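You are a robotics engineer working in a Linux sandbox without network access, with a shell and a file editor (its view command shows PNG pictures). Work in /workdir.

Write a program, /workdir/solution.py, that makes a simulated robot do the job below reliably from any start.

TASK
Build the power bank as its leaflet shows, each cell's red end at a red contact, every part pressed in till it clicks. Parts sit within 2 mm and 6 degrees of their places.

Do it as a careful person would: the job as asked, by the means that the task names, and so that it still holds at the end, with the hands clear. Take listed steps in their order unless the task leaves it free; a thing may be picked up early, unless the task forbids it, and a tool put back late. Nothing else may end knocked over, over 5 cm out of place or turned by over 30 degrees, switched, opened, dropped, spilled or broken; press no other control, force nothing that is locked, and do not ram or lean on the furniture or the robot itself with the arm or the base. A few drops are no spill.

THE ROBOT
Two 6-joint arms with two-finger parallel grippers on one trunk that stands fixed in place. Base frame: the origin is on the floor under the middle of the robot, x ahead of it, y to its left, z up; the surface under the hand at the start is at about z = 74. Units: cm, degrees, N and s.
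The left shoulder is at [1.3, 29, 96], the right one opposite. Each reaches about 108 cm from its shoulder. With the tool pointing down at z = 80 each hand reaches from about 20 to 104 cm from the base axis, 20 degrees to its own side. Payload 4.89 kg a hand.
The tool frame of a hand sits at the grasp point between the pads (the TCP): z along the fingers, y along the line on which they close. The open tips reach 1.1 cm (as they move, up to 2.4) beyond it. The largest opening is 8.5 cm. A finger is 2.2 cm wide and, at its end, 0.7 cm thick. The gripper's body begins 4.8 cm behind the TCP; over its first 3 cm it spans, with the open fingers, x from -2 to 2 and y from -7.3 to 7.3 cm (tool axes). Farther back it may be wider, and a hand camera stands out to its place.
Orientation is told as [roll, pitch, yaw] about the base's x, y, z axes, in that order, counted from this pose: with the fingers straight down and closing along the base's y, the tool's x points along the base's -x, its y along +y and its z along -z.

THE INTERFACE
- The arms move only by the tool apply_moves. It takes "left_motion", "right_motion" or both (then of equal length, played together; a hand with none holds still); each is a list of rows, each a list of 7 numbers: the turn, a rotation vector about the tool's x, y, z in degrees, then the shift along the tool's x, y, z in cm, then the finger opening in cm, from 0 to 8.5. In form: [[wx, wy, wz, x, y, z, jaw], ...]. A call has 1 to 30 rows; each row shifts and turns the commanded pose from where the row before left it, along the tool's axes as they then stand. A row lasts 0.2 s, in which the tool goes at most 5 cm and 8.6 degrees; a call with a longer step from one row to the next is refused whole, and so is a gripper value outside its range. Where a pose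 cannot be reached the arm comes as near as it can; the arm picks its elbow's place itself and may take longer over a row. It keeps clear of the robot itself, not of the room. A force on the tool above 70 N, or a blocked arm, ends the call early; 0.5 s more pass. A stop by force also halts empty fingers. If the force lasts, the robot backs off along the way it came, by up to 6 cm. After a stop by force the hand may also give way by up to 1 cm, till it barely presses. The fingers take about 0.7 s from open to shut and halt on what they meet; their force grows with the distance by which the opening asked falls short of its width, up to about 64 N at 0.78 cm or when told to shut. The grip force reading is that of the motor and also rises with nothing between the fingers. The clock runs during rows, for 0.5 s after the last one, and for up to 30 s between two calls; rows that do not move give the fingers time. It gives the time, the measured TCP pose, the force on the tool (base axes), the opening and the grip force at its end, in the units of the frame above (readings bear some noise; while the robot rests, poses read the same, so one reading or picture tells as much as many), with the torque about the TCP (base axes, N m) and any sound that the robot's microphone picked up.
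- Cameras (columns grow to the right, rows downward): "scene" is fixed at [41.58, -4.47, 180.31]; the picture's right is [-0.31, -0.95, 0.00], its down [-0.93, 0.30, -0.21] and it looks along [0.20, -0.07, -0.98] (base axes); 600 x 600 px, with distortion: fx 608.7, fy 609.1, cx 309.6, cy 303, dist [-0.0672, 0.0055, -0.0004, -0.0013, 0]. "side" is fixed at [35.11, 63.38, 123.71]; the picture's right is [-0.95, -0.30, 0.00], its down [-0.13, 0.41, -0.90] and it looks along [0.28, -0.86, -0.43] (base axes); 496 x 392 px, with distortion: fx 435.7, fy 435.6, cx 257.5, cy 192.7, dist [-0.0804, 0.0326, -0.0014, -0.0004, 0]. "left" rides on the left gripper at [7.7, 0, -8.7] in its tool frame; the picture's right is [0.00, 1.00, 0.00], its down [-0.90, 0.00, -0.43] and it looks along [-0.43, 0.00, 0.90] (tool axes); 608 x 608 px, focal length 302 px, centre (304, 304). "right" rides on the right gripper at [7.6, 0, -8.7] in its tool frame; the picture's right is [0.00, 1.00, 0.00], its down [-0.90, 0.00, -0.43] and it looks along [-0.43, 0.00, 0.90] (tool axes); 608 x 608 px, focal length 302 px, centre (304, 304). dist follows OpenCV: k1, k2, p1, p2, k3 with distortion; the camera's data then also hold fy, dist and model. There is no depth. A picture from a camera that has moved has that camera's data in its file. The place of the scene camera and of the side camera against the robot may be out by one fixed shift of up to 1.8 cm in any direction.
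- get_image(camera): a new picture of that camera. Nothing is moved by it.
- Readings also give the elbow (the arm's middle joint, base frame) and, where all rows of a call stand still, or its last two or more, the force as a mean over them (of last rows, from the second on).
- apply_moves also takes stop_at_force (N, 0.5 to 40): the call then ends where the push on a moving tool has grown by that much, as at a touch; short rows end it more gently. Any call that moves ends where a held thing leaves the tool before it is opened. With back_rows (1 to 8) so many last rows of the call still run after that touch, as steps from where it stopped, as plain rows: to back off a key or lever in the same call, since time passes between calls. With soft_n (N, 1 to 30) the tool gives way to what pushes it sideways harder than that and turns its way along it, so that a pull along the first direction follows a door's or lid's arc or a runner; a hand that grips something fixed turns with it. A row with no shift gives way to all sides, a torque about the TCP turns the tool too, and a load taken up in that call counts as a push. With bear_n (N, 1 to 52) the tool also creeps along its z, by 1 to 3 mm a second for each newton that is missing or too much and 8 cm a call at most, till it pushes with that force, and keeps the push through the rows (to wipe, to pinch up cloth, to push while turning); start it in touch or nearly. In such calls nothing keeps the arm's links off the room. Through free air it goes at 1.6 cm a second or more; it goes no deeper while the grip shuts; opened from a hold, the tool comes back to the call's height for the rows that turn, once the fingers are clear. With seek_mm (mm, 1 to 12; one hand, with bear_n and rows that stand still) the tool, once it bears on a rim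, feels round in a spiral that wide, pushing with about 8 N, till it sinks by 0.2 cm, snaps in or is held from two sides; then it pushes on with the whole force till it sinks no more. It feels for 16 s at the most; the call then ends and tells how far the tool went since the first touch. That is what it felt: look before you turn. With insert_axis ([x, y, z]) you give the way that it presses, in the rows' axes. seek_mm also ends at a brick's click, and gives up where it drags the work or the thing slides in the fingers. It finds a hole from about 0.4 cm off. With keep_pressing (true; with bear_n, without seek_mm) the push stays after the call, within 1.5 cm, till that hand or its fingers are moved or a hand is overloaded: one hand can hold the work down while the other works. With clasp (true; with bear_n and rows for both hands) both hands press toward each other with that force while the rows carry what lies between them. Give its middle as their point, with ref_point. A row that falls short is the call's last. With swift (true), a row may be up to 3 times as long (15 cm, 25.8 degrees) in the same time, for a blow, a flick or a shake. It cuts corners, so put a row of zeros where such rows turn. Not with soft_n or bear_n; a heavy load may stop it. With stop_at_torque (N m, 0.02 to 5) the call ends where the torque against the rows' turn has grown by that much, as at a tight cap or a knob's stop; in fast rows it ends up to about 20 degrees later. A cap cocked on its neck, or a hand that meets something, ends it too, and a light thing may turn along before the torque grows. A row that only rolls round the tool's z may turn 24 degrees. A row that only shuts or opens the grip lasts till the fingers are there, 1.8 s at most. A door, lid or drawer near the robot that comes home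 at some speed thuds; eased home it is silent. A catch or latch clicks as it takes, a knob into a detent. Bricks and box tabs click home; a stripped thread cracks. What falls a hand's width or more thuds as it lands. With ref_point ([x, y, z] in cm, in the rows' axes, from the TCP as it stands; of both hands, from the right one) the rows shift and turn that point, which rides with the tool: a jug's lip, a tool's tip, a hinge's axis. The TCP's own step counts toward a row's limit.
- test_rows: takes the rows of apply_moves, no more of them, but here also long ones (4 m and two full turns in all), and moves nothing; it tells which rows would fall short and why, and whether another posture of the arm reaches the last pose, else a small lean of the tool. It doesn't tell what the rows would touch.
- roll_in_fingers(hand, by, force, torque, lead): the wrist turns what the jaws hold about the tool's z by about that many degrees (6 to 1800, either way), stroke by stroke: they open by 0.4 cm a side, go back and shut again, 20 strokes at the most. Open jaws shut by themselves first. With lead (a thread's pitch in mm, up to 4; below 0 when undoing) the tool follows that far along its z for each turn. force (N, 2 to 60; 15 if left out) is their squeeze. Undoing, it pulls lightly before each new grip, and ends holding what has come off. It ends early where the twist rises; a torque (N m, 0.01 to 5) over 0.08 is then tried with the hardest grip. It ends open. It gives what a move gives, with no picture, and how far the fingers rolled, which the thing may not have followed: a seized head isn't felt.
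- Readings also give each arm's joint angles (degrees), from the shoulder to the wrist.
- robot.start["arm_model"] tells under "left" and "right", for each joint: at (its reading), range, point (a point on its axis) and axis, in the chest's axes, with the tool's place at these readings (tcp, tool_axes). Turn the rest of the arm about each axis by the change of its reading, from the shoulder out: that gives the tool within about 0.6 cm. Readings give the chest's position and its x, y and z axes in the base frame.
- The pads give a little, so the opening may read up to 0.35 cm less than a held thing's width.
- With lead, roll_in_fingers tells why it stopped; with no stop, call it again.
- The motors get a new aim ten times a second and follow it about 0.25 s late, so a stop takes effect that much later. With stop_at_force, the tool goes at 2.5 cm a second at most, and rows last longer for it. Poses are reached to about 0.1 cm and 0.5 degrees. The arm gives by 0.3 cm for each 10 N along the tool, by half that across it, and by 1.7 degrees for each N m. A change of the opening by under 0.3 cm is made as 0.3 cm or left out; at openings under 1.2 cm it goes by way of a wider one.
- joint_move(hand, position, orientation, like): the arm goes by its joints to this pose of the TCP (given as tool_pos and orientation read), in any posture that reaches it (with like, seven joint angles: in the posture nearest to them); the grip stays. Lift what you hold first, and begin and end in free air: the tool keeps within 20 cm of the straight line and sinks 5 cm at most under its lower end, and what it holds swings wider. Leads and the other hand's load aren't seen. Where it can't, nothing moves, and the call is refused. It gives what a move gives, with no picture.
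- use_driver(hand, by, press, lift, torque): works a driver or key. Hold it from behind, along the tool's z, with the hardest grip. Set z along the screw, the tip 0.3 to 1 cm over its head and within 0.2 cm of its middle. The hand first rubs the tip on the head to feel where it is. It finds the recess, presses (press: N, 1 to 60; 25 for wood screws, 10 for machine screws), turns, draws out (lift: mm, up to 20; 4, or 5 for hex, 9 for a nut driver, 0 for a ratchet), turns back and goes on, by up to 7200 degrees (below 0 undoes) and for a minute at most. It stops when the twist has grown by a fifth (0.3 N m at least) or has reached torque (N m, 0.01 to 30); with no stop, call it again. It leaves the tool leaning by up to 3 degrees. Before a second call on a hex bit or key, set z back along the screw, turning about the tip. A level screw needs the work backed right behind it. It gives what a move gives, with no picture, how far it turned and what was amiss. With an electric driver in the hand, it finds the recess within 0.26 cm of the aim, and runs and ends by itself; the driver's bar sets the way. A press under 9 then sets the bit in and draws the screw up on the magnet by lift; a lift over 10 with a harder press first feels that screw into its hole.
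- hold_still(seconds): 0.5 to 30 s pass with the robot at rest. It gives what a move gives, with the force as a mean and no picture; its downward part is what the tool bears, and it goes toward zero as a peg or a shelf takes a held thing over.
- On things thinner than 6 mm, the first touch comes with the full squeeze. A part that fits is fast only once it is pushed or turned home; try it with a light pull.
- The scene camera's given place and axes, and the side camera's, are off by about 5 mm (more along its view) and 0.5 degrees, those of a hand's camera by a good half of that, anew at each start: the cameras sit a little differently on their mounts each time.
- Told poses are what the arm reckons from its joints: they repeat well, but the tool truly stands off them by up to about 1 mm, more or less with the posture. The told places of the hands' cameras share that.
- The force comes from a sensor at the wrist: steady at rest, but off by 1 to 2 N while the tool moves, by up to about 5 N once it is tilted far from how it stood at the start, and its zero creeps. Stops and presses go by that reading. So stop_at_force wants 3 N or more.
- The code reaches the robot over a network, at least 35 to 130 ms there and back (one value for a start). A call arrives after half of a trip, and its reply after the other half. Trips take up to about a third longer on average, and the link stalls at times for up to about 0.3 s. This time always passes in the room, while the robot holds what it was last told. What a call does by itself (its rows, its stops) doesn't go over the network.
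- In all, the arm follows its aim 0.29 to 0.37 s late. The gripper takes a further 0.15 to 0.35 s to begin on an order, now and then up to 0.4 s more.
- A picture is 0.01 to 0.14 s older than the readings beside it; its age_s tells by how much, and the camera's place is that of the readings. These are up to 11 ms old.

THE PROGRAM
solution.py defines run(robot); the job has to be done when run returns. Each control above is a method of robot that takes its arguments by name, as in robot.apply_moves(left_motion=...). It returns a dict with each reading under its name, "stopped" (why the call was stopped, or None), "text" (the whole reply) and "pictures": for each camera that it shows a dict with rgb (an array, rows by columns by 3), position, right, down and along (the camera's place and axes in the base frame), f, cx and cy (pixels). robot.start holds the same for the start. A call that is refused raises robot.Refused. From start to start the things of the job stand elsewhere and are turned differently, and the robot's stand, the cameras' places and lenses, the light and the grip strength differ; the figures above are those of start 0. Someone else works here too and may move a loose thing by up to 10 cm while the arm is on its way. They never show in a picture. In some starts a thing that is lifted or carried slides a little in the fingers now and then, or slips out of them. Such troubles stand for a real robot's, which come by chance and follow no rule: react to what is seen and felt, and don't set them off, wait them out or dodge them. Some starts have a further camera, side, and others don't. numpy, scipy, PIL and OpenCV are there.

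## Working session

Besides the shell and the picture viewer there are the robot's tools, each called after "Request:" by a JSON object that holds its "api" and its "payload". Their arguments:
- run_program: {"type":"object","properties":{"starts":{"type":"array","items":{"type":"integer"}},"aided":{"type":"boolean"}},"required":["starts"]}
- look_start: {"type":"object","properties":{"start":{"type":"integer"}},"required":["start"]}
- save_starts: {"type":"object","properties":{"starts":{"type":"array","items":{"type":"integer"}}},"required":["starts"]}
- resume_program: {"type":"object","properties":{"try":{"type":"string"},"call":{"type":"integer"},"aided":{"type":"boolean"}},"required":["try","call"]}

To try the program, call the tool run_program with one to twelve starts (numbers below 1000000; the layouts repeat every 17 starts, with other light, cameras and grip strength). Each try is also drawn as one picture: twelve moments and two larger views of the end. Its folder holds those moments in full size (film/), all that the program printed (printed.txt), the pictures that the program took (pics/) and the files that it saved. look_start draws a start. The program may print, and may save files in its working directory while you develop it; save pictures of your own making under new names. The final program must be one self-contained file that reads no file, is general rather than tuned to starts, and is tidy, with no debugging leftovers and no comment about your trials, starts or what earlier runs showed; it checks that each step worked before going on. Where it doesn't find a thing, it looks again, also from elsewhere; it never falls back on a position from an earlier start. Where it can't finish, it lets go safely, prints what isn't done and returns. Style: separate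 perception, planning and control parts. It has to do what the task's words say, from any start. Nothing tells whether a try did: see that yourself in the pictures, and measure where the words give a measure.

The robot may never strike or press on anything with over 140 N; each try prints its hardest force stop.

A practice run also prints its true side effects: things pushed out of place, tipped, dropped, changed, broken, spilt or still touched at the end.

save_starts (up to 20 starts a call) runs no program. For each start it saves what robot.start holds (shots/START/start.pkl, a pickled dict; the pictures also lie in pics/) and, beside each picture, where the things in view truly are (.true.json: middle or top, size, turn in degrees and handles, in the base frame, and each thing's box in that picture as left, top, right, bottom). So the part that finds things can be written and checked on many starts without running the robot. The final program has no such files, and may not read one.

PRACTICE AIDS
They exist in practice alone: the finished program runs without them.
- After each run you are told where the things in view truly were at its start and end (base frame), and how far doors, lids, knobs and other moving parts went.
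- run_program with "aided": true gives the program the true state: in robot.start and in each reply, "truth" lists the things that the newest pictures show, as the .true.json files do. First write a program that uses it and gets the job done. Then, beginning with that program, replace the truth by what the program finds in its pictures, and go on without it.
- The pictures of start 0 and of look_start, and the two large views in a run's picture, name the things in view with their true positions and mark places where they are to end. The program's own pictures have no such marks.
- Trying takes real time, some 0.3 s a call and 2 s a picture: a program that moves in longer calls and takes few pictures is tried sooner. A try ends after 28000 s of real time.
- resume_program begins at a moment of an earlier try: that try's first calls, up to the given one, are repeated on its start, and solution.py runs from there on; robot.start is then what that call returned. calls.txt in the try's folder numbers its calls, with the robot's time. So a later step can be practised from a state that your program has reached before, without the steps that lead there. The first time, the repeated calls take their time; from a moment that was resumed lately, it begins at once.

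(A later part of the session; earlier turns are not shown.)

```bash
cd /workdir; cat dev/p2_perception.py
```

```text
# =================================================================== Perception

class Eye:
    """What is known about one hand camera: the table's colour in it and the error of its mount."""

    def __init__(self):
        self.white = None
        self.correction = np.eye(4)


def ramp(value, low, high):
    return np.clip((value - low) / (high - low), 0, 1)


class View:
    """One picture of a hand camera, with colours relative to the table's."""

    def __init__(self, picture, eye, hand, opening, table, load=()):
        self.eye, self.hand, self.load = eye, hand, load
        left, _, right = np.linalg.svd(np.array([picture[k] for k in ("right", "down", "along")], float).T)
        self.told = frame(*picture["position"])
        self.told[:3, :3] = left @ right
        self.distance = self.told[2, 3] - table
        self.focal, self.centre = picture["f"], np.array([picture["cx"], picture["cy"]]) - 0.5
        self.rgb = picture["rgb"].astype(np.float32) + 8
        if eye.white is None:
            eye.white = np.median(self.rgb[:len(self.rgb) // 2].reshape(-1, 3), axis=0)
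        self.image = self.rgb / eye.white
        self.hand_solids = [(hand, box + [[-0.1], [0.1]]) for box in hand_blocks(opening)]
        self.maps = {}

    @property
    def camera(self):
        return self.told @ self.eye.correction

    def project(self, points, nudge=np.eye(4)):
        local = carry(inverse(self.camera @ nudge), points)
        return self.focal * local[..., :2] / np.maximum(local[..., 2:], 0.1) + self.centre

    def cast(self, pixels, level):
        """Where the rays through these pixels meet a level plane."""
        camera = self.camera
        rays = np.c_[(pixels - self.centre) / self.focal, np.ones(len(pixels))] @ camera[:3, :3].T
        return camera[:3, 3] + rays * (level - camera[2, 3]) / np.minimum(rays[:, 2:], -0.05)

    def sees(self, points, solids=()):
        """Which points lie in the picture and behind neither the hand nor one of the solids."""
        pixels = self.project(points)
        seen = np.all((pixels > 3) & (pixels < np.array(self.image.shape[1::-1]) - 4), axis=-1)
        for pose, box in [*self.hand_solids, *solids]:
            back = inverse(pose)
            origin = carry(back, self.camera[:3, 3])
            ray = carry(back, points) - origin
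            ray[np.abs(ray) < 1e-9] = 1e-9
            first, second = (box[0] - origin) / ray, (box[1] - origin) / ray
            enter, leave = np.minimum(first, second).max(-1), np.maximum(first, second).min(-1)
            seen &= ~((enter < leave) & (enter < 1) & (leave > 0))
        return seen

    def tinted(self, tint):
        if tint not in self.maps:
            self.maps[tint] = cv2.GaussianBlur(self.image @ np.float32(tint), (0, 0), 0.6)
        return self.maps[tint]

    def colour(self, name):
        """How much each pixel has this colour, from 0 to 1."""
        if name.startswith("not "):
            return 1 - self.colour(name[4:])
        if name not in self.maps:
            smooth = cv2.GaussianBlur(self.image, (0, 0), 0.6)
            r, b = (np.log(smooth[..., k] / smooth[..., 1]) for k in (0, 2))
            shine = np.log(smooth.mean(-1))
            plain = ramp(np.maximum(abs(r), abs(b)), 0.3, 0.15)
            hollow, groove, ridge = (
                cv2.morphologyEx(shine, kind, np.ones((int(size * self.focal / self.distance) | 1,) * 2, np.uint8))
                for kind, size in ((cv2.MORPH_BLACKHAT, 4.5), (cv2.MORPH_BLACKHAT, 0.6), (cv2.MORPH_TOPHAT, 0.6)))
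            self.maps.update(
                shine=shine, plain=plain, bare=plain * ramp(abs(shine + 0.12), 0.36, 0.28),
                floor=ramp(np.maximum(r, -b), 0.25, 0.15) * ramp(shine, -0.6, -0.4),
                paper=plain * ramp(shine, 0.15, 0.3) * ramp(r - b, 0.0, 0.05),
                whitish=0.7 + 0.3 * ramp(shine, 0.2, 0.5), greyish=1 - 0.3 * ramp(shine, 0.2, 0.5),
                red=ramp(r, 0.4, 0.7) * ramp(b, -0.6, -0.4),
                reddish=ramp(r, 0.1, 0.3) * ramp(b, -0.6, -0.4),
                green=ramp(r, -0.15, -0.35) * ramp(b, -0.1, -0.25),
                teal=ramp(r, -0.25, -0.5) * ramp(b, -0.25, -0.12),
                orange=ramp(r, 0.25, 0.45) * ramp(b, -0.4, -0.6),
                yellow=ramp(b, -0.35, -0.65) * ramp(r, -0.15, 0.0) * ramp(r, 0.55, 0.4),
                yellowish=ramp(b, -0.2, -0.4) * ramp(r, -0.45, -0.2),
                light=ramp(shine, 0.0, 0.3), dark=ramp(shine, -0.1, -0.4), dim=ramp(shine, 0.3, 0.0),
                pale=plain * ramp(shine, 0.0, 0.25), black=ramp(hollow, 0.25, 0.5) * ramp(shine, 0.0, -0.3),
                white=plain * ramp(shine, -0.15, 0.1) * ramp(r - b, 0.03, 0.08), shaded=ramp(hollow, 0.1, 0.35),
                metal=0.35 + 0.65 * plain * ramp(np.maximum(ridge, groove), 0.06, 0.2), any=np.full_like(shine, 0.5),
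                smoked=ramp(hollow, 0.25, 0.45) * ramp(abs(r - 0.12), 0.45, 0.3) * ramp(b, -0.3, -0.15))
        return self.maps[name]

    def read(self, layer, points):
        """The values of a picture-sized layer at points of the room; a half outside the picture."""
        pixels = np.rint(self.project(points)).astype(int)
        inside = np.clip(pixels, 0, np.array(layer.shape[::-1]) - 1)
        return np.where((inside == pixels).all(-1), layer[inside[..., 1], inside[..., 0]], 0.5)


def spot(view, part, lies, allowed):
    """Rough poses of a part in one view, judged by its colours, as (score, pose), best first.

    `lies` are poses that give the heights and tilts to be tried.
    `allowed` tells for points of the room whether the part may be seen there.
    """
    colour, points = part.signature[0]
    anchor = points[0]
    rows, columns = np.nonzero(view.colour(colour) > 0.5)
    yaws = np.arange(0, 360 / len(part.turns), min(15, 25 // part.half[0]))
    pitch = np.clip(part.half[1] / 5, 0.15, 0.2 if anchor[1] else 0.5)
    found = []
    for index, lie in enumerate(lies):
        spins = np.array([(frame(yaw=yaw) @ lie)[:3, :3] for yaw in yaws])
        places = view.cast(np.c_[columns, rows].astype(float), carry(lie, anchor)[2])
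        places = places[np.unique(np.rint(places[:, :2] / pitch), axis=0, return_index=True)[1]]
        places = places[allowed(places)]
        pairs = np.indices((len(places), len(yaws))).reshape(2, -1).T
        score = np.ones(len(pairs))
        for colour, points in part.signature:
            offsets = np.einsum("kij,nj->kni", spins, points - anchor)
            score *= view.read(view.colour(colour), places[pairs[:, 0], None] + offsets[pairs[:, 1]]).mean(-1)
            pairs, score = pairs[score > 0.3], score[score > 0.3]
        origins = places[pairs[:, 0]] - (spins @ anchor)[pairs[:, 1]]
        found.append(np.c_[score, origins[:, :2], np.full(len(score), index), yaws[pairs[:, 1]]])
    found, results = np.concatenate(found), []
    while len(found):
        best = found[np.argmax(found[:, 0])]
        turn = wrapped((found[:, 4] - best[4]) * len(part.turns)) / len(part.turns)
        near = np.linalg.norm(found[:, 1:3] - best[1:3], axis=1) < max(1.0, part.half[1])
        near &= (abs(turn) < 40) & (found[:, 3] == best[3])
        crest = near & (found[:, 0] > 0.9 * best[0])
        results.append((best[0], frame(*found[crest, 1:3].mean(0), 0, best[4] + turn[crest].mean()) @ lies[int(best[3])]))
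        found = found[~near]
    return results


class Outline:
    """Points on the edges of a part that one view should show, with the picture's contrast across them."""
    SPACING, STEP = 3.0, 0.5

    def __init__(self, view, part, pose, solids, reach):
        self.view, self.reach = view, reach
        pieces = [self.trace(pose, patch, index) for index, patch in enumerate(part.patches)]
        points, normals, patches = (np.concatenate(column) for column in zip(*pieces))
        seen = view.sees(carry(pose, points), [*solids, *((pose, wall) for wall in part.walls)])
        self.points, self.normals, self.patch = points[seen], normals[seen], patches[seen]
        self.pixels = view.project(carry(pose, self.points))
        self.weight = np.array([patch.weight for patch in part.patches])[self.patch]
        self.offsets = np.arange(-reach, reach + 0.01, self.STEP)
        self.drop = np.zeros((len(self.points), len(self.offsets)))
        for tint in {patch.tint for patch in part.patches}:
            own = np.array([patch.tint == tint for patch in part.patches])[self.patch]
            self.drop[own] = self.profile(view.tinted(tint), own)
        self.contrast = np.maximum(self.drop, 0) / (np.abs(self.drop) + 0.06)

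    def trace(self, pose, patch, index):
        pixels = self.view.project(carry(pose, patch.points))
        hull = cv2.convexHull(np.float32(pixels), returnPoints=False)[:, 0]
        start, span = patch.points[hull], patch.points[np.roll(hull, -1)] - patch.points[hull]
        run = pixels[np.roll(hull, -1)] - pixels[hull]
        length = np.maximum(np.linalg.norm(run, axis=1), 1e-6)
        normal = np.c_[run[:, 1], -run[:, 0]] / length[:, None]
        if patch.along is not None:
            length = length * (np.abs(span).argmax(1) == patch.along)
        ends = np.cumsum(np.minimum(length, 600))
        stations = np.arange(self.SPACING / 2, ends[-1], self.SPACING)
        edge = np.searchsorted(ends, stations)
        share = 1 - (ends[edge] - stations) / np.minimum(length[edge], 600)
        return start[edge] + span[edge] * share[:, None], normal[edge], np.full(len(edge), index)

    def profile(self, layer, own):
        """How much the layer falls outward, at each offset from the points."""
        pixels, normals = self.pixels[own, None, None], self.normals[own, None, None]
        across = np.arange(-self.reach - 1, self.reach + 1.01, self.STEP)[:, None, None]
        spots = pixels + normals * across + normals[..., ::-1] * [-1, 1] * np.array([[-1], [0], [1]])
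        values = map_coordinates(layer, [spots[..., 1], spots[..., 0]], order=1, mode="nearest").mean(-1)
        return values[:, :-4] - values[:, 4:]

    def outward(self, pose, nudge=np.eye(4)):
        """How far the points lie outward of where they were traced, with the part at this pose."""
        return np.sum((self.view.project(carry(pose, self.points), nudge) - self.pixels) * self.normals, axis=1)

    def edges(self):
        """For each point the offset of the nearest clear edge and how far it can be trusted."""
        index = np.argmax(self.drop * np.exp(-(self.offsets / self.reach) ** 2), axis=1)
        index = np.clip(index, 1, len(self.offsets) - 2)
        rows = np.arange(len(index))
        for _ in range(2):
            before, here, after = (self.drop[rows, index + k] for k in (-1, 0, 1))
            index = np.clip(index + (after > here) - ((before > here) & (after <= here)), 1, len(self.offsets) - 2)
        before, here, after = (self.drop[rows, index + k] for k in (-1, 0, 1))
        peak = (here >= before) & (here >= after)
        fine = 0.5 * (after - before) / np.maximum(2 * here - before - after, 1e-9) * peak
        return self.offsets[index] + fine * self.STEP, peak * self.contrast[rows, index] ** 2 * self.weight

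    def support(self):
        """The share of the outline that the picture bears out."""
        if len(self.points) < 8:
            return 0.0
        offset, trust = self.edges()
        return float(np.sum(np.sqrt(trust * self.weight) * ramp(abs(offset), 2.0, 1.0)) / self.weight.sum())


def lock_on(view, part, pose, solids, shift, turn):
    """The pose within `shift` and `turn` of the given one whose outline meets the most edges."""
    scale = view.focal / np.linalg.norm(view.camera[:3, 3] - pose[:3, 3])
    radius = np.hypot(*part.half)
    grain = max(1.0, shift * scale / 12)
    reach = np.ceil(1.3 * scale * (shift + radius * np.radians(turn)) + 2)
    outline = Outline(view, part, pose, solids, reach)
    if len(outline.points) < 8:
        return pose
    keep = slice(None, None, len(outline.points) // 400 + 1)
    slopes = np.array([outline.outward(pose @ frame(*step)) / 0.01
                       for step in ((0.01, 0, 0, 0), (0, 0.01, 0, 0), (0, 0, 0, 0.01))])[:, keep]
    shifts = np.linspace(-shift, shift, 2 * int(np.ceil(shift * scale / grain)) + 1)
    turns = np.linspace(-turn, turn, 2 * int(np.ceil(np.radians(turn) * radius * scale / grain / 1.5)) + 1)
    strength = np.maximum(outline.drop, 0) / (np.abs(outline.drop) + 0.2) * outline.weight[:, None]
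    strength = maximum_filter1d(strength[keep], 2 * int(grain) + 1, axis=1)
    trials = lattice(shifts, shifts, turns)
    index = np.clip(np.rint((trials @ slopes + reach) / Outline.STEP).astype(int), 0, strength.shape[1] - 1)
    votes = strength[np.arange(len(strength)), index].sum(1)
    x, y, yaw = trials[np.argmax(votes * (1 - 0.03 * np.sum((trials / [shift, shift, turn + 1e-6]) ** 2, axis=1)))]
    return pose @ frame(x, y, 0, yaw)


def adjust(outlines, pose, prior, spread, mount_spread=None):
    """The pose that lays the outlines on their edges, given a prior with this spread along its six axes.

    With `mount_spread` the camera's mount is corrected too. Each patch may be a little larger or smaller.
    """
    spread = np.r_[spread, mount_spread if mount_spread is not None else []]
    offset, trust = (np.concatenate(column) for column in zip(*(outline.edges() for outline in outlines)))
    patch = np.concatenate([outline.patch for outline in outlines])
    growth = np.eye(patch.max() + 1)[patch]

    def outward(motion):
        nudge = twist(motion[6:]) if len(motion) > 6 else np.eye(4)
        return np.concatenate([outline.outward(pose @ twist(motion), nudge) for outline in outlines])

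    count = len(spread)
    start = outward(np.zeros(count))
    slopes = np.c_[np.array([(outward(0.01 * axis) - start) / 0.01 for axis in np.eye(count)]).T, growth]
    stiffness = 1 / np.r_[spread, np.full(growth.shape[1], 0.5)] ** 2
    strain = np.zeros(len(stiffness))
    strain[:6] = untwist(inverse(prior) @ pose)
    if count > 6:
        strain[6:12] = untwist(outlines[0].view.eye.correction)
    step = np.zeros(len(stiffness))
    for tolerance in (50, 4, 2, 1, 0.7, 0.5, 0.5):
        weight = 0.5 * trust / (1 + ((offset - start - slopes @ step) / tolerance) ** 2)
        normal = slopes.T @ (slopes * weight[:, None]) + np.diag(stiffness)
        step = np.linalg.solve(normal, slopes.T @ (weight * (offset - start)) - stiffness * strain)
    if count > 6:
        outlines[0].view.eye.correction = outlines[0].view.eye.correction @ twist(step[6:12])
    return pose @ twist(step)


def measure(part, sightings, prior, spread, mount_spread=None):
    """Fits one pose to several (view, rough pose, solids); returns it and the support in each view."""
    pose, poses = sightings[0][1], [rough for _, rough, _ in sightings]
    for reach in (3.5, 3.0, 2.5, 2.5):
        outlines = [Outline(view, part, at, solids, reach) for (view, _, solids), at in zip(sightings, poses)]
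        if sum(len(outline.points) for outline in outlines) < 8:
            return pose, [0.0] * len(sightings)
        pose = adjust(outlines, pose, prior, spread, mount_spread)
        poses = [pose] * len(sightings)
    return pose, [Outline(view, part, pose, solids, 2.5).support() for view, _, solids in sightings]


# How far a part may be from where it is expected, along and about its own axes.
FLAT = np.array([1, 1, 0.02, 0.05, 0.05, 10])       # level at a known height
STANDING = np.array([1, 1, 0.1, 0.2, 0.1, 10])      # level at about a known height
LYING = np.array([1, 1, 0.3, 3, 6, 10])             # as it happens to lie
FALLEN = np.array([1, 1, 1, 10, 10, 10])            # on top of other things
HANDED = np.array([0.3, 0.3, 0.3, 1, 1, 1])         # in the other hand
HELD = np.array([0.5, 0.1, 0.08, 0.5, 1.5, 1])      # between the fingers


def follow(part, pose, views, spread, solids=lambda view: (), shift=0.9, turn=4):
    """Measures a part that is near this pose in all the views; returns its pose and the support in each."""
    turn = turn if len(part.turns) <= 2 else 0
    sightings = [(view, lock_on(view, part, pose, solids(view), shift, turn), solids(view)) for view in views]
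    return measure(part, sightings, pose, spread)


def at_rest(part, pose, table):
    """A measured pose without the errors that the part's roundness and its way of lying rule out."""
    height = pose[2, 3] - table
    if part is CELL:
        pose = frame(*pose[:3, 3], yaw_of(pose), pitch_of(pose))
    if part is PANE and tilt_of(pose) > 90:
        pose = pose @ frame(z=PANE.top, roll=180)
    if tilt_of(pose) > 4:
        heading = np.degrees(np.arctan2(pose[1, 2], pose[0, 2]))
        return frame(*pose[:3, 3], heading, tilt_of(pose)) if part is BUTTON else pose
    rest = min(part.rests, key=lambda rest: abs(rest - height))
    near = -0.1 < height - rest < 0.3 if part is CELL else abs(height - rest) < 0.2 + 0.04 * part.half[0]
    return raised(levelled(pose), 0.5 * (rest - height) * near)


def fit_alone(view, part, rough, spread):
    """Measures a spotted part in the one view; returns its pose and the support."""
    pose = lock_on(view, part, rough, (), 0.7, min(30, 30 / part.half[0]) if len(part.turns) <= 2 else 0)
    pose, (support,) = measure(part, [(view, pose, ())], pose, spread)
    return pose, support


def sight(view, part, room, solids=(), tries=8):
    """The parts of one kind that a view shows lying level, as (quality, pose), best first."""
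    results, lies = [], [frame(z=room.table + rest) for rest in part.rests]
    for score, rough in spot(view, part, lies, lambda at: room.holds(at) & view.sees(at, solids))[:tries]:
        pose, support = fit_alone(view, part, rough, FLAT)
        results.append((score * support, pose))
    return distinct(results, np.add(part.half, 0.7))


def distinct(results, cluster):
    """The best of each cluster of sightings."""
    kept = []
    for quality, pose in sorted(results, key=lambda result: -result[0]):
        if all(np.any(np.abs(carry(inverse(other), pose[:3, 3])[:2]) > cluster) for _, other in kept):
            kept.append((quality, pose))
    return kept


class Evidence:
    """What one view says for and against a part's colours, apart from where those are known to be anyway."""

    def __init__(self, view, part, known=(), solids=()):
        self.view, self.skin, self.solids = view, part.skin, solids
        names, self.index = np.unique(part.skin.colours, return_inverse=True)
        self.layers = np.array([2 * view.colour(name) - 1 for name in names], np.float32)
        hidden = [(None, carry(pose, lattice(*box.T))) for pose, box in view.hand_solids]
        for colour, points in [*known, *hidden]:
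            hull = cv2.convexHull(np.rint(np.clip(view.project(points), -2000, 2000)).astype(np.int32))
            for name, layer in zip(names, self.layers):
                if colour in (None, name):
                    mask = cv2.dilate(cv2.fillConvexPoly(np.zeros(layer.shape, np.uint8), hull, 1), None) > 0
                    layer[mask] = 0 if colour is None else np.minimum(layer[mask], 0)
        self.layers[:, [0, -1]] = self.layers[:, :, [0, -1]] = 0
        self.blurred = self.layers

    def smooth(self, layer, size):
        return cv2.GaussianBlur(layer, (0, 0), size * self.view.focal / self.view.distance)

    def blur(self, size):
        self.blurred = np.array([self.smooth(layer, size) for layer in self.layers])

    def presence(self, places):
        """How much the picture around these places looks like the part."""
        layer = np.maximum(self.layers[self.index[0]], 0.8 * self.layers.max(0) - 0.2)
        seen = self.view.sees(places, self.solids)
        return np.where(seen, self.view.read(self.smooth(layer, 0.5 * self.skin.radius), places), -0.4)

    def judge(self, poses):
        """For each of these poses the area of the part that the picture bears out, and the area that it would show."""
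        local = np.float32(inverse(self.view.camera) @ poses)
        spins, places = local[:, :3, :3].transpose(0, 2, 1), local[:, None, :3, 3]
        points = np.float32(self.skin.points) @ spins + places
        facing = -np.float32(self.skin.normals) @ (spins @ places.transpose(0, 2, 1)) / np.linalg.norm(places, axis=-1)[..., None]
        shown = np.maximum(facing[..., 0], 0) * (self.skin.colours != "any")
        pixels = self.view.focal * points[..., :2] / points[..., 2:] + np.float32(self.view.centre + 0.5)
        pixels = np.clip(pixels, 0, np.float32(self.layers.shape[:0:-1]) - 1).astype(int)
        return np.sum(shown * self.blurred[self.index, pixels[..., 1], pixels[..., 0]], 1), shown.sum(1)


def unlike(poses, core, count):
    """Of poses in their order of merit the first ones that differ in place or attitude."""
    middles, spins, kept = poses[:, :3, :3] @ core + poses[:, :3, 3], poses[:, :3, :3].reshape(-1, 9), []
    free = np.ones(len(poses), bool)
    while free.any() and len(kept) < count:
        kept.append(np.argmax(free))
        free &= (spins @ spins[kept[-1]] < 2.7) | (np.linalg.norm(middles - middles[kept[-1]], axis=1) > 1.2)
    return kept


def find_any_way(part, clues, middles, floor):
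    """The pose of a part that lies in any way with its middle near one of these places, as (quality, pose).

    Many attitudes are tried, and ever fewer of them improved by chance steps that get ever smaller.
    """
    chance, skin = np.random.default_rng(0), part.skin
    poses = np.tile(np.eye(4), (1500, len(middles), 1, 1))
    poses[..., :3, :3] = Rotation.random(len(poses), random_state=0).as_matrix()[:, None]
    poses[..., :3, 3] = middles - poses[..., :3, :3] @ skin.core
    poses = poses.reshape(-1, 4, 4)
    for step, count in zip(np.geomspace(0.2 * skin.radius + 0.1, 0.012, 18), np.geomspace(150, 1, 18)):
        for clue in clues:
            clue.blur(max(0.5 * step, 0.04))
        moves = np.tile(np.eye(4), (max(1, 2000 // len(poses)), 1, 1, 1)).repeat(len(poses), 1)
        moves = moves.reshape(-1, 4, 4)
        turns = Rotation.from_rotvec(chance.normal(0, 0.6 * step / skin.radius, (len(moves), 3))).as_matrix()
        moves[:, :3, :3] = turns
        moves[:, :3, 3] = skin.core - turns @ skin.core + chance.normal(0, 0.5 * step, (len(moves), 3))
        moves[:len(poses)] = np.eye(4)
        poses = (poses @ moves.reshape(-1, len(poses), 4, 4)).reshape(-1, 4, 4)
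        lowest = np.min(poses[:, 2, :3] @ skin.points.T, 1) + poses[:, 2, 3]
        poses[:, 2, 3] += np.maximum(floor - lowest, 0)
        proof, area = np.sum([clue.judge(poses) for clue in clues], 0)
        order = np.argsort(-proof)
        kept = order[unlike(poses[order], skin.core, count)]
        poses = poses[kept]
    return proof[kept[0]] / area[kept[0]], poses[0]


def likely_places(part, clues, near, radius, room, count=4):
    """The places around a point at which all the views look most like the part."""
    ticks = np.arange(-radius, radius, 0.3)
    places = lattice(ticks + near[0], ticks + near[1], room.table + np.arange(0.3, 6.5, 0.4))
    places = places[room.holds(places)]
    score = np.mean([clue.presence(places) for clue in clues], 0) - np.linalg.norm((places - near)[:, :2], axis=1) / 50
    found = []
    while len(found) < count and score.max() > -0.7:
        found.append(places[np.argmax(score)])
        score[np.linalg.norm((places - found[-1]) * [1, 1, 0.4], axis=1) < part.skin.radius + 0.3] = -1
    return np.array(found)


def find_right_side_up(part, views, lies, allowed):
    """Poses, near one of these lies, that all the views bear out, as (quality, pose)."""
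    spotted = [(score, rough, view) for view in views for score, rough in spot(view, part, lies, allowed)[:12]]
    results = []
    for _, rough, view in sorted(spotted, key=lambda result: -result[0])[:12]:
        pose, _ = fit_alone(view, part, rough, FALLEN * [1, 1, 0.02, 1, 1, 1] if part.half[0] > 5 else FLAT)
        pose, support = follow(part, pose, views, FALLEN)
        results.append((np.mean(support) if min(support) > 0.4 else 0, pose))
    return [(quality, pose) for quality, pose in results if quality > 0.55]


def find_fallen(part, views, near, radius, room, lies, known, solids):
    """Where the views seem to show a part that lies in any way around a point, as (quality, pose), best first."""
    def allowed(points):
        return room.holds(points) & (np.linalg.norm((points - near)[..., :2], axis=-1) < radius + part.half[0])

    results = [(1 + quality, pose) for quality, pose in find_right_side_up(part, views, lies, allowed)] if lies else []
    if part.skin:
        clues = [Evidence(view, part, known, solids) for view in views]
        for place in likely_places(part, clues, near, radius, room, 2 + int(radius / 5)):
            quality, rough = find_any_way(part, clues, [place], room.table - 0.05)
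            pose, support = follow(part, rough, views, FALLEN / 3, lambda view: solids, 0.4)
            results.append((quality, pose if min(support) > 0.55 else rough))
    return distinct([(quality, at_rest(part, pose, room.table)) for quality, pose in results if quality > 0.1], 1.5)


def clutter(views, points):
    """The share of these points on the floor that no view shows to be free."""
    return 1 - np.max([view.read(view.colour("floor"), points) for view in views], 0).mean()


class Room:
    """The table, the wall on its right, the leaflets that stand at its far side and where it is bare."""
    XS, YS = np.arange(25, 105, 0.5), np.arange(-85, 50, 0.5)
    LEAFLET_LEAN, LEAFLET_HEIGHT = 0.65, 27

    def __init__(self, table):
        self.table, self.wall = table, -85.0
        self.front = np.full(len(self.YS), self.XS[-1])
        self.bare = np.zeros((len(self.XS), len(self.YS)), bool)

    def plan_of(self, views, colour):
        """A map of one colour over the table, each place from the view that is most nearly above it."""
        places = lattice(self.XS, self.YS, self.table).reshape(len(self.XS), len(self.YS), 3)
        values, nearest = np.full(places.shape[:2], np.nan), np.full(places.shape[:2], np.inf)
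        for view in views:
            distance = np.linalg.norm(places - view.camera[:3, 3], axis=-1)
            better = view.sees(places) & (distance < nearest)
            values[better], nearest[better] = view.read(view.colour(colour), places[better]), distance[better]
        return values

    def chart(self, views):
        self.bare = self.plan_of(views, "bare") > 0.5
        self.find_wall(self.plan_of(views, "shine"))
        self.find_leaflets(self.plan_of(views, "paper") > 0.5)

    def lay_bare(self, pose, box):
        """Notes that there is only the table under this solid."""
        local = carry(inverse(pose), lattice(self.XS, self.YS, self.table))[:, :2]
        self.bare |= np.all((box[0, :2] < local) & (local < box[1, :2]), axis=1).reshape(self.bare.shape)

    def find_wall(self, shine):
        """The wall is lighter than the table, whose edge runs a little before it."""
        rise = shine[:, :-4] - shine[:, 4:]
        known = np.isfinite(rise)
        share = (rise > 0.1).sum(0) / np.maximum(known.sum(0), 40) * (self.YS[2:-2] < -45)
        if share.max() > 0.6:
            self.wall = self.YS[2:-2][share > 0.9 * share.max()].mean() + 0.25

    def find_leaflets(self, paper):
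        """A leaflet stands up, so unlike a pale tray it seems to reach to the far end of the map."""
        paper[self.XS < 70] = False
        paper[:, self.YS < self.wall + 4] = False
        paper = cv2.morphologyEx(np.uint8(paper), cv2.MORPH_CLOSE, np.ones((3, 3), np.uint8))
        _, labels, stats, _ = cv2.connectedComponentsWithStats(paper)
        far = self.XS[stats[:, cv2.CC_STAT_TOP] + stats[:, cv2.CC_STAT_HEIGHT] - 1] > 96
        sheets = (far & (stats[:, cv2.CC_STAT_AREA] > 100))[labels] & (labels > 0)
        front = np.where(sheets.any(0), self.XS[sheets.argmax(0)], self.XS[-1])
        self.front = maximum_filter1d(minimum_filter1d(front, 31), 25)

    def behind_leaflet(self, points, margin=0.0):
        height = points[..., 2] - self.table
        front = np.interp(points[..., 1], self.YS, self.front)
        return (points[..., 0] + margin > front + self.LEAFLET_LEAN * height) & (height < self.LEAFLET_HEIGHT)

    def by_the_wall(self, pose):
        return pose[1, 3] < self.wall + 22

    def holds(self, points):
        """Whether a loose part can lie at these points."""
        x, y = points[..., 0], points[..., 1]
        return (x > self.XS[0]) & (x < np.interp(y, self.YS, self.front) - 0.5) & (y > self.wall + 1) & (y < 45)


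def inventory(views, wanted, room, fixed):
    """Rough poses of the wanted parts, given as {part: how many}, apart from the `fixed` solids.

    The kinds that are easiest to tell come first and are then left out of the search for the others.
    """
    solids, found = list(fixed), {}
    for part in (COVER, WHITE, GREY, CELL, BOARD, TORCH, BUTTON, DISPLAY, FUSE, PANE):
        if wanted.get(part):
            results = [(quality * (0.75 + 0.25 * ramp(apart(view.camera, pose), 25, 8)), pose) for view in views
                       for quality, pose in sight(view, part, room, solids, 6 + 3 * wanted[part])]
            found[part] = [(quality, pose) for quality, pose in distinct(results, np.add(part.half, 0.7)) if quality > 0.15]
            solids += [(pose, part.box(0.3)) for quality, pose in found[part][:wanted[part]] if quality > 0.3]
    return found
```

```bash
cd /workdir; sed -n 305,342p dev/p4_control.py; cat tmp/ctx.sh; ls runs | tail -12; tmp/ctx.sh 025_start21 800 1000 170 | grep -v "^\[[0-9]*\] r [0-9]* .* F \[-\?[0-2]\.[0-9]*, -\?[0-2]\.[0-9]*, -\?[0-2]\.[0-9]*\]" | head -120
```

```text
            results = [(quality - apart(found, rough) / 20, found)
                       for quality, found in sight(view, part, scene.room, scene.bank_solids(0.3)) if quality > 0.3]
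            if results:
                found = max(results, key=lambda result: result[0])[1]
                scene.revise(part, rough, found)
                turn = wrapped((yaw_of(found) - yaw_of(rough)) * len(part.turns)) / len(part.turns)
                return (view, found) if not rise and apart(found, rough) < 2 and abs(turn) < 25 else None
        scene.revise(part, rough)
        return None

    def approach(self, part, first_view, rough, seat):
        """Measures a loose part from just above it and takes it if it is still there."""
        scene, arm = self.scene, self.arm
        grasp = plan_grasp(arm.reach, arm.pose, part, rough, seat, scene.relief(but=rough))
        if not grasp:
            return
        arm.jaw = grasp.opening
        arm.travel(raised(grasp.pose @ grasp.hand, part.top - part.tip_level + 1.6), arm.pose[2, 3] - 3)
        pose, support = follow(part, grasp.pose, [first_view, arm.look()], LYING, turn=3)
        pose = scene.stray = at_rest(part, pose, scene.room.table)
        scene.revise(part, rough)
        if min(support) > 0.4 and tilt_of(pose) < 8:
            self.lift(part, pose, pose @ grasp.hand, part.width, grasp.grazes or part is PANE and pose[2, 3] < scene.room.table + 0.8)
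            scene.stray = None

    def lift(self, part, pose, hand, width, grazes, doubt=0.4):
        arm = self.arm
        self.tried.append(hand)
        arm.seize(part, pose, hand, width, grazes, doubt)
        arm.move(raised(hand, 1.5), stride=0.8)
        in_bank = distance_to(self.scene.bank_solids(), [part.middle(pose)]) < 0.3
        if in_bank and not self.measure_bank([arm.look()], least=0.45):
            arm.move(hand, stride=0.5)
            arm.let_go(1.0)
            raise Setback(f"the bank comes up with the {part.name}")
        self.tried.pop()

    def draw_from_wall(self, part):
#!/bin/bash
# ctx.sh run from to
awk -v a=$2 -v b=$3 '{n=substr($1,2)+0; if(n>=a&&n<=b) print}' /workdir/runs/$1/log.txt | sed -e 's/, /,/g' -e 's/  */ /g' | cut -c1-${4:-170}
024_start0
024_start14
024_start3
024_start8
025_start17
025_start18
025_start19
025_start20
025_start21
025_start22
025_start23
025_start24
[800] r 5 [57.11,-8.89,90.95] [0.1,-0.1,-90.5] tip 15.93 F [0.7,0.1,0.1] w 8.53 0.1 
[802] r 7 [70.39,-27.28,90.92] [0.0,0.0,-90.5] tip 15.90 F [0.4,0.6,0.1] w 8.53 0.0 
[804] r 7 [43.65,-27.03,90.97] [0.1,0.0,-90.5] tip 15.95 F [0.9,0.5,0.4] w 8.53 0.0 
[805] fit grey middle shell [801,803,805] (56.87,-18.22,74.85) y-90.4 p-0.0 r-0.0 [0.14 0.17 0.24] err [-0.23 -0.31 -0.36] 0.6 tilt 0 
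[805] fit grey middle shell [801,803,805] (55.97,-18.96,74.77) y-89.6 p-0.0 r0.0 [0.09 0.17 0.27] err [-1.13 -1.06 -0.44] 1.4 tilt 0 
[805] sight grey middle shell 801 
[805] sight grey middle shell 803 
[805] sight grey middle shell 805 
[805] FIND top cover [801,803,805] 5s 1.76 [ 57.1 -17.8 78. ] t0 err [-0.04 -0.02 -0.11] 0.5 tilt 0
[806] r 6 [57.11,-12.17,88.98] [0.0,-0.1,-90.5] tip 13.96 F [0.5,0.0,0.5] w 8.53 0.1 
[808] r 6 [67.63,-26.92,88.91] [0.0,0.0,-90.5] tip 13.89 F [0.8,0.7,0.5] w 8.53 0.1 
[810] r 6 [46.23,-26.79,88.99] [0.1,0.0,-90.5] tip 13.97 F [1.3,0.6,0.5] w 8.53 0.1 
[811] FIND top cover [807,809,811] 5s 1.78 [ 57. -17.8 78. ] t0 err [-0.05 -0.01 -0.12] 0.4 tilt 0
[812] r 6 [56.98,-17.75,82.8] [0.1,0.0,-90.5] tip 7.21 F [0.5,0.5,0.6] w 6.91 0.1 
[812] SEIZE top cover (57.05,-17.81,79.76) y-90.6 p-0.0 r0.0 w5.10 grazes False doubt 0.4
[813] r 3 [57.03,-17.77,79.71] [0.1,0.0,-90.5] tip 4.12 F [0.7,0.4,0.2] w 6.91 0.1 
[814] r 3 [57.04,-17.77,79.73] [0.1,0.0,-90.5] tip 3.71 F [0.9,0.5,0.8] w 5.13 18.3 
[815] r 3 [57.0,-17.75,81.22] [0.1,0.0,-90.5] tip 5.20 F [1.2,0.4,-0.6] w 5.13 18.5 
[816] fit grey middle shell [816] (56.86,-18.05,75.18) y-90.1 p-0.0 r0.0 [0.] err [-0.24 -0.15 -0.03] 0.9 tilt 0 
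[816] fit grey middle shell [816] (56.86,-18.05,75.18) y-90.1 p-0.0 r0.0 [0.] err [-0.24 -0.15 -0.03] 0.9 tilt 0 
[817] r 4 [56.99,-17.78,79.76] [0.1,0.0,-90.6] tip 3.74 F [1.6,0.5,0.3] w 5.13 19.0 
[818] r 3 [56.99,-17.77,79.76] [-0.4,-0.2,-90.6] tip 3.99 F [1.0,0.2,0.5] w 6.21 0.0 
[818] PRINT Setback: the bank comes up with the top cover
[819] l 2 [74.02,37.99,109.97] [0.3,0.1,0.0] tip 33.68 F [1.2,0.3,-0.3] w 3.0 0.0 
[820] l 3 [74.0,37.99,112.46] [0.3,0.2,0.0] tip 36.17 F [1.0,-0.5,-0.6] w 3.0 0.1 
[821] l 2 [74.0,37.99,110.02] [-0.2,0.0,0.0] tip 33.73 F [0.8,-0.8,0.1] w 3.0 0.3 
[822] r 2 [57.0,-17.77,79.76] [-0.4,-0.2,-90.6] tip 3.99 F [0.9,0.1,0.4] w 6.21 0.1 
[823] r 5 [56.97,-17.76,84.18] [-0.3,-0.2,-90.6] tip 8.41 F [0.8,0.2,-0.2] w 6.21 0.0 
[824] r 4 [57.17,-8.78,90.97] [-0.5,-0.1,-90.6] tip 15.95 F [0.7,-0.1,0.1] w 8.53 0.1 
[826] r 7 [70.33,-27.31,90.95] [-0.1,0.0,-90.6] tip 15.93 F [0.8,0.7,0.2] w 8.53 0.0 
[828] r 7 [43.57,-27.05,90.95] [0.0,0.0,-90.6] tip 15.93 F [1.2,0.5,0.3] w 8.53 0.1 
[829] fit grey middle shell [825,827,829] (56.89,-18.19,74.70) y-90.7 p-0.0 r0.0 [0.12 0.25 0.25] err [-0.21 -0.29 -0.51] 0.3 tilt 0 
[829] fit grey middle shell [825,827,829] (56.09,-18.22,74.99) y-90.8 p-0.0 r0.0 [0.16 0.23 0.23] err [-1.01 -0.31 -0.22] 0.2 tilt 0 
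[829] sight grey middle shell 825 
[829] sight grey middle shell 827 
[829] sight grey middle shell 829 
[829] FIND top cover [825,827,829] 5s 1.76 [ 57. -17.8 78. ] t0 err [-0.14 -0.01 -0.13] 0.2 tilt 0
[830] r 6 [56.98,-12.17,88.93] [-0.1,-0.1,-90.6] tip 13.91 F [0.5,0.0,0.2] w 8.53 0.1 
[832] r 6 [67.54,-26.93,88.9] [-0.1,0.0,-90.6] tip 13.88 F [0.3,0.4,0.4] w 8.53 0.0 
[834] r 6 [46.17,-26.72,88.97] [0.0,0.0,-90.6] tip 13.95 F [0.9,0.4,0.3] w 8.53 0.2 
[835] FIND top cover [831,833,835] 5s 1.77 [ 57. -17.8 78. ] t0 err [-0.12 -0.01 -0.14] 0.2 tilt 0
[836] r 6 [56.96,-14.5,82.63] [-0.2,0.1,-91.2] tip 6.93 F [1.0,0.2,0.6] w 6.51 0.0 
[836] SEIZE top cover (57.03,-14.61,79.63) y-91.0 p-0.0 r0.0 w5.11 grazes False doubt 1.2
[837] r 3 [56.99,-14.58,79.64] [-0.2,0.2,-91.2] tip 3.94 F [1.1,0.3,0.4] w 6.51 0.1 
[838] r 3 [56.99,-14.58,79.65] [-0.2,0.2,-90.7] tip 3.62 F [0.8,0.4,0.5] w 5.08 17.9 
[839] r 3 [57.01,-14.57,81.11] [-0.2,0.2,-90.7] tip 5.08 F [0.9,0.2,-0.3] w 5.08 17.4 
[840] fit grey middle shell [840] (56.86,-18.05,75.18) y-90.1 p-0.0 r0.0 [0.] err [-0.14 -0.25 -0.03] 0.9 tilt 0 
[840] fit grey middle shell [840] (56.86,-18.05,75.18) y-90.1 p-0.0 r0.0 [0.] err [-0.14 -0.25 -0.03] 0.9 tilt 0 
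[841] r 4 [57.04,-14.55,79.64] [-0.2,0.2,-90.7] tip 3.61 F [0.8,0.2,1.2] w 5.08 17.8 
[842] r 3 [57.02,-14.54,79.66] [-0.1,-0.1,-90.9] tip 3.87 F [0.9,0.2,0.3] w 6.13 0.0 
[842] PRINT Setback: the bank comes up with the top cover
[843] l 2 [74.0,38.0,110.02] [-0.2,0.0,0.0] tip 33.73 F [0.7,-0.6,-0.4] w 3.0 0.0 
[844] l 3 [74.01,38.02,112.51] [-0.2,0.0,0.0] tip 36.22 F [0.7,0.3,-0.8] w 3.0 0.1 
[845] l 2 [74.04,38.01,110.01] [-0.2,0.0,0.0] tip 33.72 F [0.9,-0.1,-0.2] w 3.0 0.0 
[846] r 2 [57.02,-14.54,79.65] [-0.1,-0.1,-90.9] tip 3.86 F [0.6,0.2,0.2] w 6.13 0.1 
[847] r 5 [57.03,-14.55,84.22] [-0.1,-0.1,-90.9] tip 8.43 F [1.0,0.1,-0.3] w 6.13 0.1 
[848] r 3 [57.09,-8.81,90.99] [-0.1,-0.2,-90.9] tip 15.97 F [0.8,0.0,0.2] w 8.53 0.1 
[850] r 7 [70.11,-27.4,90.98] [-0.1,-0.1,-90.9] tip 15.96 F [0.7,-0.1,0.2] w 8.53 0.0 
[852] r 7 [43.52,-26.99,91.01] [0.0,-0.1,-90.9] tip 15.99 F [1.0,0.5,0.5] w 8.53 0.1 
[853] fit grey middle shell [849,851,853] (56.84,-18.19,74.74) y-90.3 p-0.0 r0.0 [0.13 0.22 0.24] err [-0.16 -0.39 -0.47] 0.7 tilt 0 
[853] fit grey middle shell [849,851,853] (56.37,-18.83,75.50) y-90.7 p-0.0 r-0.0 [0.17 0.23 0.25] err [-0.63 -1.03 0.29] 0.3 tilt 0 
[853] sight grey middle shell 849 
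[853] sight grey middle shell 851 
[853] sight grey middle shell 853 
[853] FIND top cover [849,851,853] 5s 1.76 [ 56.9 -17.8 78. ] t0 err [-0.06 -0.01 -0.12] 0.2 tilt 0
[854] r 6 [57.02,-12.2,88.99] [-0.1,-0.2,-90.9] tip 13.97 F [0.4,-0.4,0.2] w 8.53 0.1 
[856] r 6 [67.44,-27.06,88.97] [-0.1,-0.1,-90.9] tip 13.95 F [1.0,0.3,0.4] w 8.53 0.1 
[858] r 6 [46.13,-26.67,89.04] [0.0,-0.1,-91.0] tip 14.02 F [0.9,0.3,0.4] w 8.53 0.2 
[859] FIND top cover [855,857,859] 6s 1.77 [ 56.9 -17.8 78. ] t0 err [-0.08 0.01 -0.1 ] 0.2 tilt 0
[860] r 25 [56.88,-20.96,82.73] [-0.1,-0.2,88.9] tip 7.03 F [0.9,0.0,0.4] w 6.51 0.1 
[860] SEIZE top cover (56.87,-20.99,79.67) y89.0 p-0.0 r0.0 w5.11 grazes False doubt 1.2
[861] r 3 [56.85,-20.99,79.7] [-0.2,-0.2,88.8] tip 4.00 F [1.0,0.0,0.7] w 6.51 0.0 
[862] r 3 [56.84,-20.99,79.71] [0.3,0.0,88.8] tip 3.68 F [0.6,0.3,0.7] w 5.08 17.5 
[863] r 3 [56.85,-21.0,81.2] [0.3,0.1,88.8] tip 5.17 F [0.7,0.3,-0.3] w 5.08 17.8 
[864] fit grey middle shell [864] (56.86,-18.19,75.19) y-91.1 p-0.0 r-0.0 [0.63] err [-0.04 -0.29 -0.02] -0.1 tilt 0 
[864] fit grey middle shell [864] (56.87,-17.64,75.18) y-90.8 p-0.0 r0.0 [0.] err [-0.03 0.26 -0.03] 0.2 tilt 0 
[864] ASIDE lean 0
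[865] r 28 [45.93,1.25,77.31] [0.1,0.0,-90.0] tip 1.23 F [0.7,-0.2,1.1] w 4.75 0.2 stopped in row 28 (right hand): the held thing left the tool; the commanded pose is now
[865] PRINT Setback: the right arm stopped: stopped in row 28 (right hand): the held thing left the tool; the commanded pose is now the measured one
[866] l 2 [74.05,38.01,110.02] [-0.2,0.0,0.0] tip 33.73 F [1.1,-0.4,-0.1] w 3.0 0.2 
[867] l 3 [74.03,38.01,112.55] [-0.2,0.0,0.0] tip 36.26 F [1.5,-0.2,-1.1] w 3.0 0.1 
[868] l 2 [74.02,38.0,110.0] [-0.2,0.0,0.0] tip 33.71 F [1.0,0.2,-0.6] w 3.0 0.1 
[869] r 2 [45.93,1.24,77.31] [0.0,0.0,-90.0] tip 1.23 F [0.8,0.0,0.7] w 4.75 0.0 
[870] r 3 [45.93,1.24,77.31] [0.0,0.0,-90.0] tip 1.53 F [0.7,0.0,0.6] w 6.16 0.1 
[871] r 6 [45.92,1.26,84.18] [0.0,0.0,-90.0] tip 8.40 F [0.7,0.2,0.1] w 6.16 0.0 
[872] r 3 [45.94,7.0,91.04] [0.1,0.0,-90.0] tip 16.02 F [0.6,0.4,0.1] w 8.53 0.0 
[874] r 7 [59.25,-11.41,90.99] [0.0,0.1,-90.0] tip 15.97 F [0.6,0.6,0.3] w 8.53 0.1 
[876] r 7 [32.66,-11.38,91.01] [0.1,0.0,-90.0] tip 15.99 F [1.2,0.3,0.4] w 8.53 0.0 
[877] FIND top cover [873,875,877] 4s 1.81 [45.9 -2. 74.6] t0 err [-0.09 -0.09 -0.02] -0.1 tilt 0
[878] r 6 [45.91,3.64,85.54] [0.0,0.0,-90.0] tip 10.52 F [0.7,0.3,0.0] w 8.53 0.0 
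[880] r 6 [56.59,-11.05,85.62] [0.0,0.1,-90.0] tip 10.60 F [0.7,0.6,0.2] w 8.53 0.0 
[882] r 6 [35.2,-11.04,85.65] [0.1,0.0,-90.0] tip 10.63 F [0.8,0.1,-0.4] w 8.53 0.2 
[883] FIND top cover [879,881,883] 5s 1.80 [45.9 -2. 74.6] t0 err [-0.09 -0.06 0.02] -0.0 tilt 0
[884] r 25 [45.89,-1.93,79.3] [0.1,0.0,89.7] tip 3.71 F [0.8,0.5,0.3] w 6.91 0.1 
[884] SEIZE top cover (45.91,-1.96,76.40) y90.0 p-0.0 r0.0 w5.10 grazes False doubt 0.4
[885] r 3 [45.89,-1.91,76.38] [0.0,0.0,89.7] tip 0.79 F [0.8,0.4,0.1] w 6.91 0.0 
[886] r 3 [45.89,-1.91,76.39] [0.0,0.0,89.7] tip 0.37 F [0.7,0.4,0.2] w 5.13 17.5 
[887] r 3 [45.86,-1.94,77.89] [0.0,0.0,89.7] tip 1.87 F [0.8,0.3,-1.2] w 5.13 17.7 
[888] r 27 [49.33,-18.08,81.03] [0.0,-0.1,-91.0] tip 5.01 F [0.7,0.8,-0.3] w 5.13 17.6 
[889] fit top cover [889] (49.31,-18.09,78.56) y-90.7 p0.0 r0.0 [0.84] err [-0.09 0.01 -0.09] 0.3 tilt 0 inhand (0.00,-0.02,-2.47) y0.3 p0.1 r0.0
[890] r 9 [64.33,-18.39,81.01] [0.0,-0.1,-91.0] tip 4.99 F [0.8,0.4,-0.2] w 5.13 18.6 
[891] fit top cover [891] (64.32,-18.37,78.53) y-90.7 p0.1 r0.1 [0.83] err [-0.08 0.03 -0.12] 0.3 tilt 0 inhand (-0.03,-0.01,-2.48) y0.3 p0.2 r0.1
[891] fit grey middle shell [889,891] (56.87,-17.86,75.17) y-91.0 p-0.0 r-0.1 [0.86 0.85] err [-0.03 0.04 -0.04] 0.0 tilt 0 
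[891] fit grey middle shell [889,891] (56.87,-17.86,75.17) y-91.0 p-0.0 r-0.1 [0.86 0.85] err [-0.03 0.04 -0.04] 0.0 tilt 0 
[892] r 4 [56.95,-17.9,81.09] [-0.2,-0.3,-91.5] tip 5.07 F [1.0,0.5,-0.2] w 5.13 17.6 
[893] r 2 [56.89,-17.89,80.48] [-0.3,-0.3,-91.4] tip 4.46 F [1.0,0.2,-0.3] w 5.13 18.1 
[894] r 1 [56.87,-17.88,80.26] [-0.3,-0.3,-91.4] tip 4.24 F [0.5,0.4,0.0] w 5.13 17.9 
[895] r 1 [56.9,-17.89,80.03] [-0.3,-0.3,-91.4] tip 4.01 F [0.7,0.3,-0.2] w 5.13 18.0 
[896] r 3 [56.9,-17.89,80.03] [-0.3,-0.3,-91.4] tip 4.13 F [0.5,0.6,0.4] w 5.64 0.0 
[897] r 4 [56.87,-17.88,82.54] [-0.3,-0.3,-91.4] tip 6.64 F [0.9,0.3,0.0] w 5.64 0.0 
[898] fit top cover [898] (56.89,-17.85,77.46) y-91.1 p0.5 r0.0 [0.86] err [-0.01 0.05 0.01] -0.1 tilt 1 
[899] r 2 [56.85,-17.82,83.38] [0.3,0.0,-90.9] tip 7.05 F [0.9,0.3,0.0] w 0.0 45.4 
[900] r 3 [56.85,-17.82,83.38] [0.3,0.0,-90.9] tip 7.05 F [1.0,0.4,0.1] w 0.0 45.6 
[901] r 2 [56.85,-17.81,81.22] [0.3,0.0,-90.9] tip 4.89 F [0.9,0.6,0.3] w 0.0 45.4 
[902] r 1 [56.85,-17.8,81.13] [0.3,0.1,-90.9] tip 4.80 F [0.4,0.3,4.6] w 0.0 52.6 
[903] r 1 [56.9,-17.82,81.05] [0.4,0.2,-90.8] tip 4.72 F [-1.2,1.2,11.2] w 0.0 52.8 
[904] r 1 [56.91,-17.84,81.03] [0.4,0.4,-90.8] tip 4.70 F [-0.9,2.2,16.9] w 0.0 52.4 
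[905] r 1 [56.93,-17.85,81.02] [0.3,0.4,-90.8] tip 4.69 F [-2.5,1.7,23.8] w 0.0 52.9 
[906] r 1 [56.93,-17.84,81.01] [0.6,0.4,-90.8] tip 4.68 F [-1.5,-0.3,30.5] w 0.0 53.1 
[907] r 1 [56.95,-17.84,81.0] [0.6,0.4,-90.8] tip 4.67 F [-3.1,-0.7,37.6] w 0.0 52.8 
```

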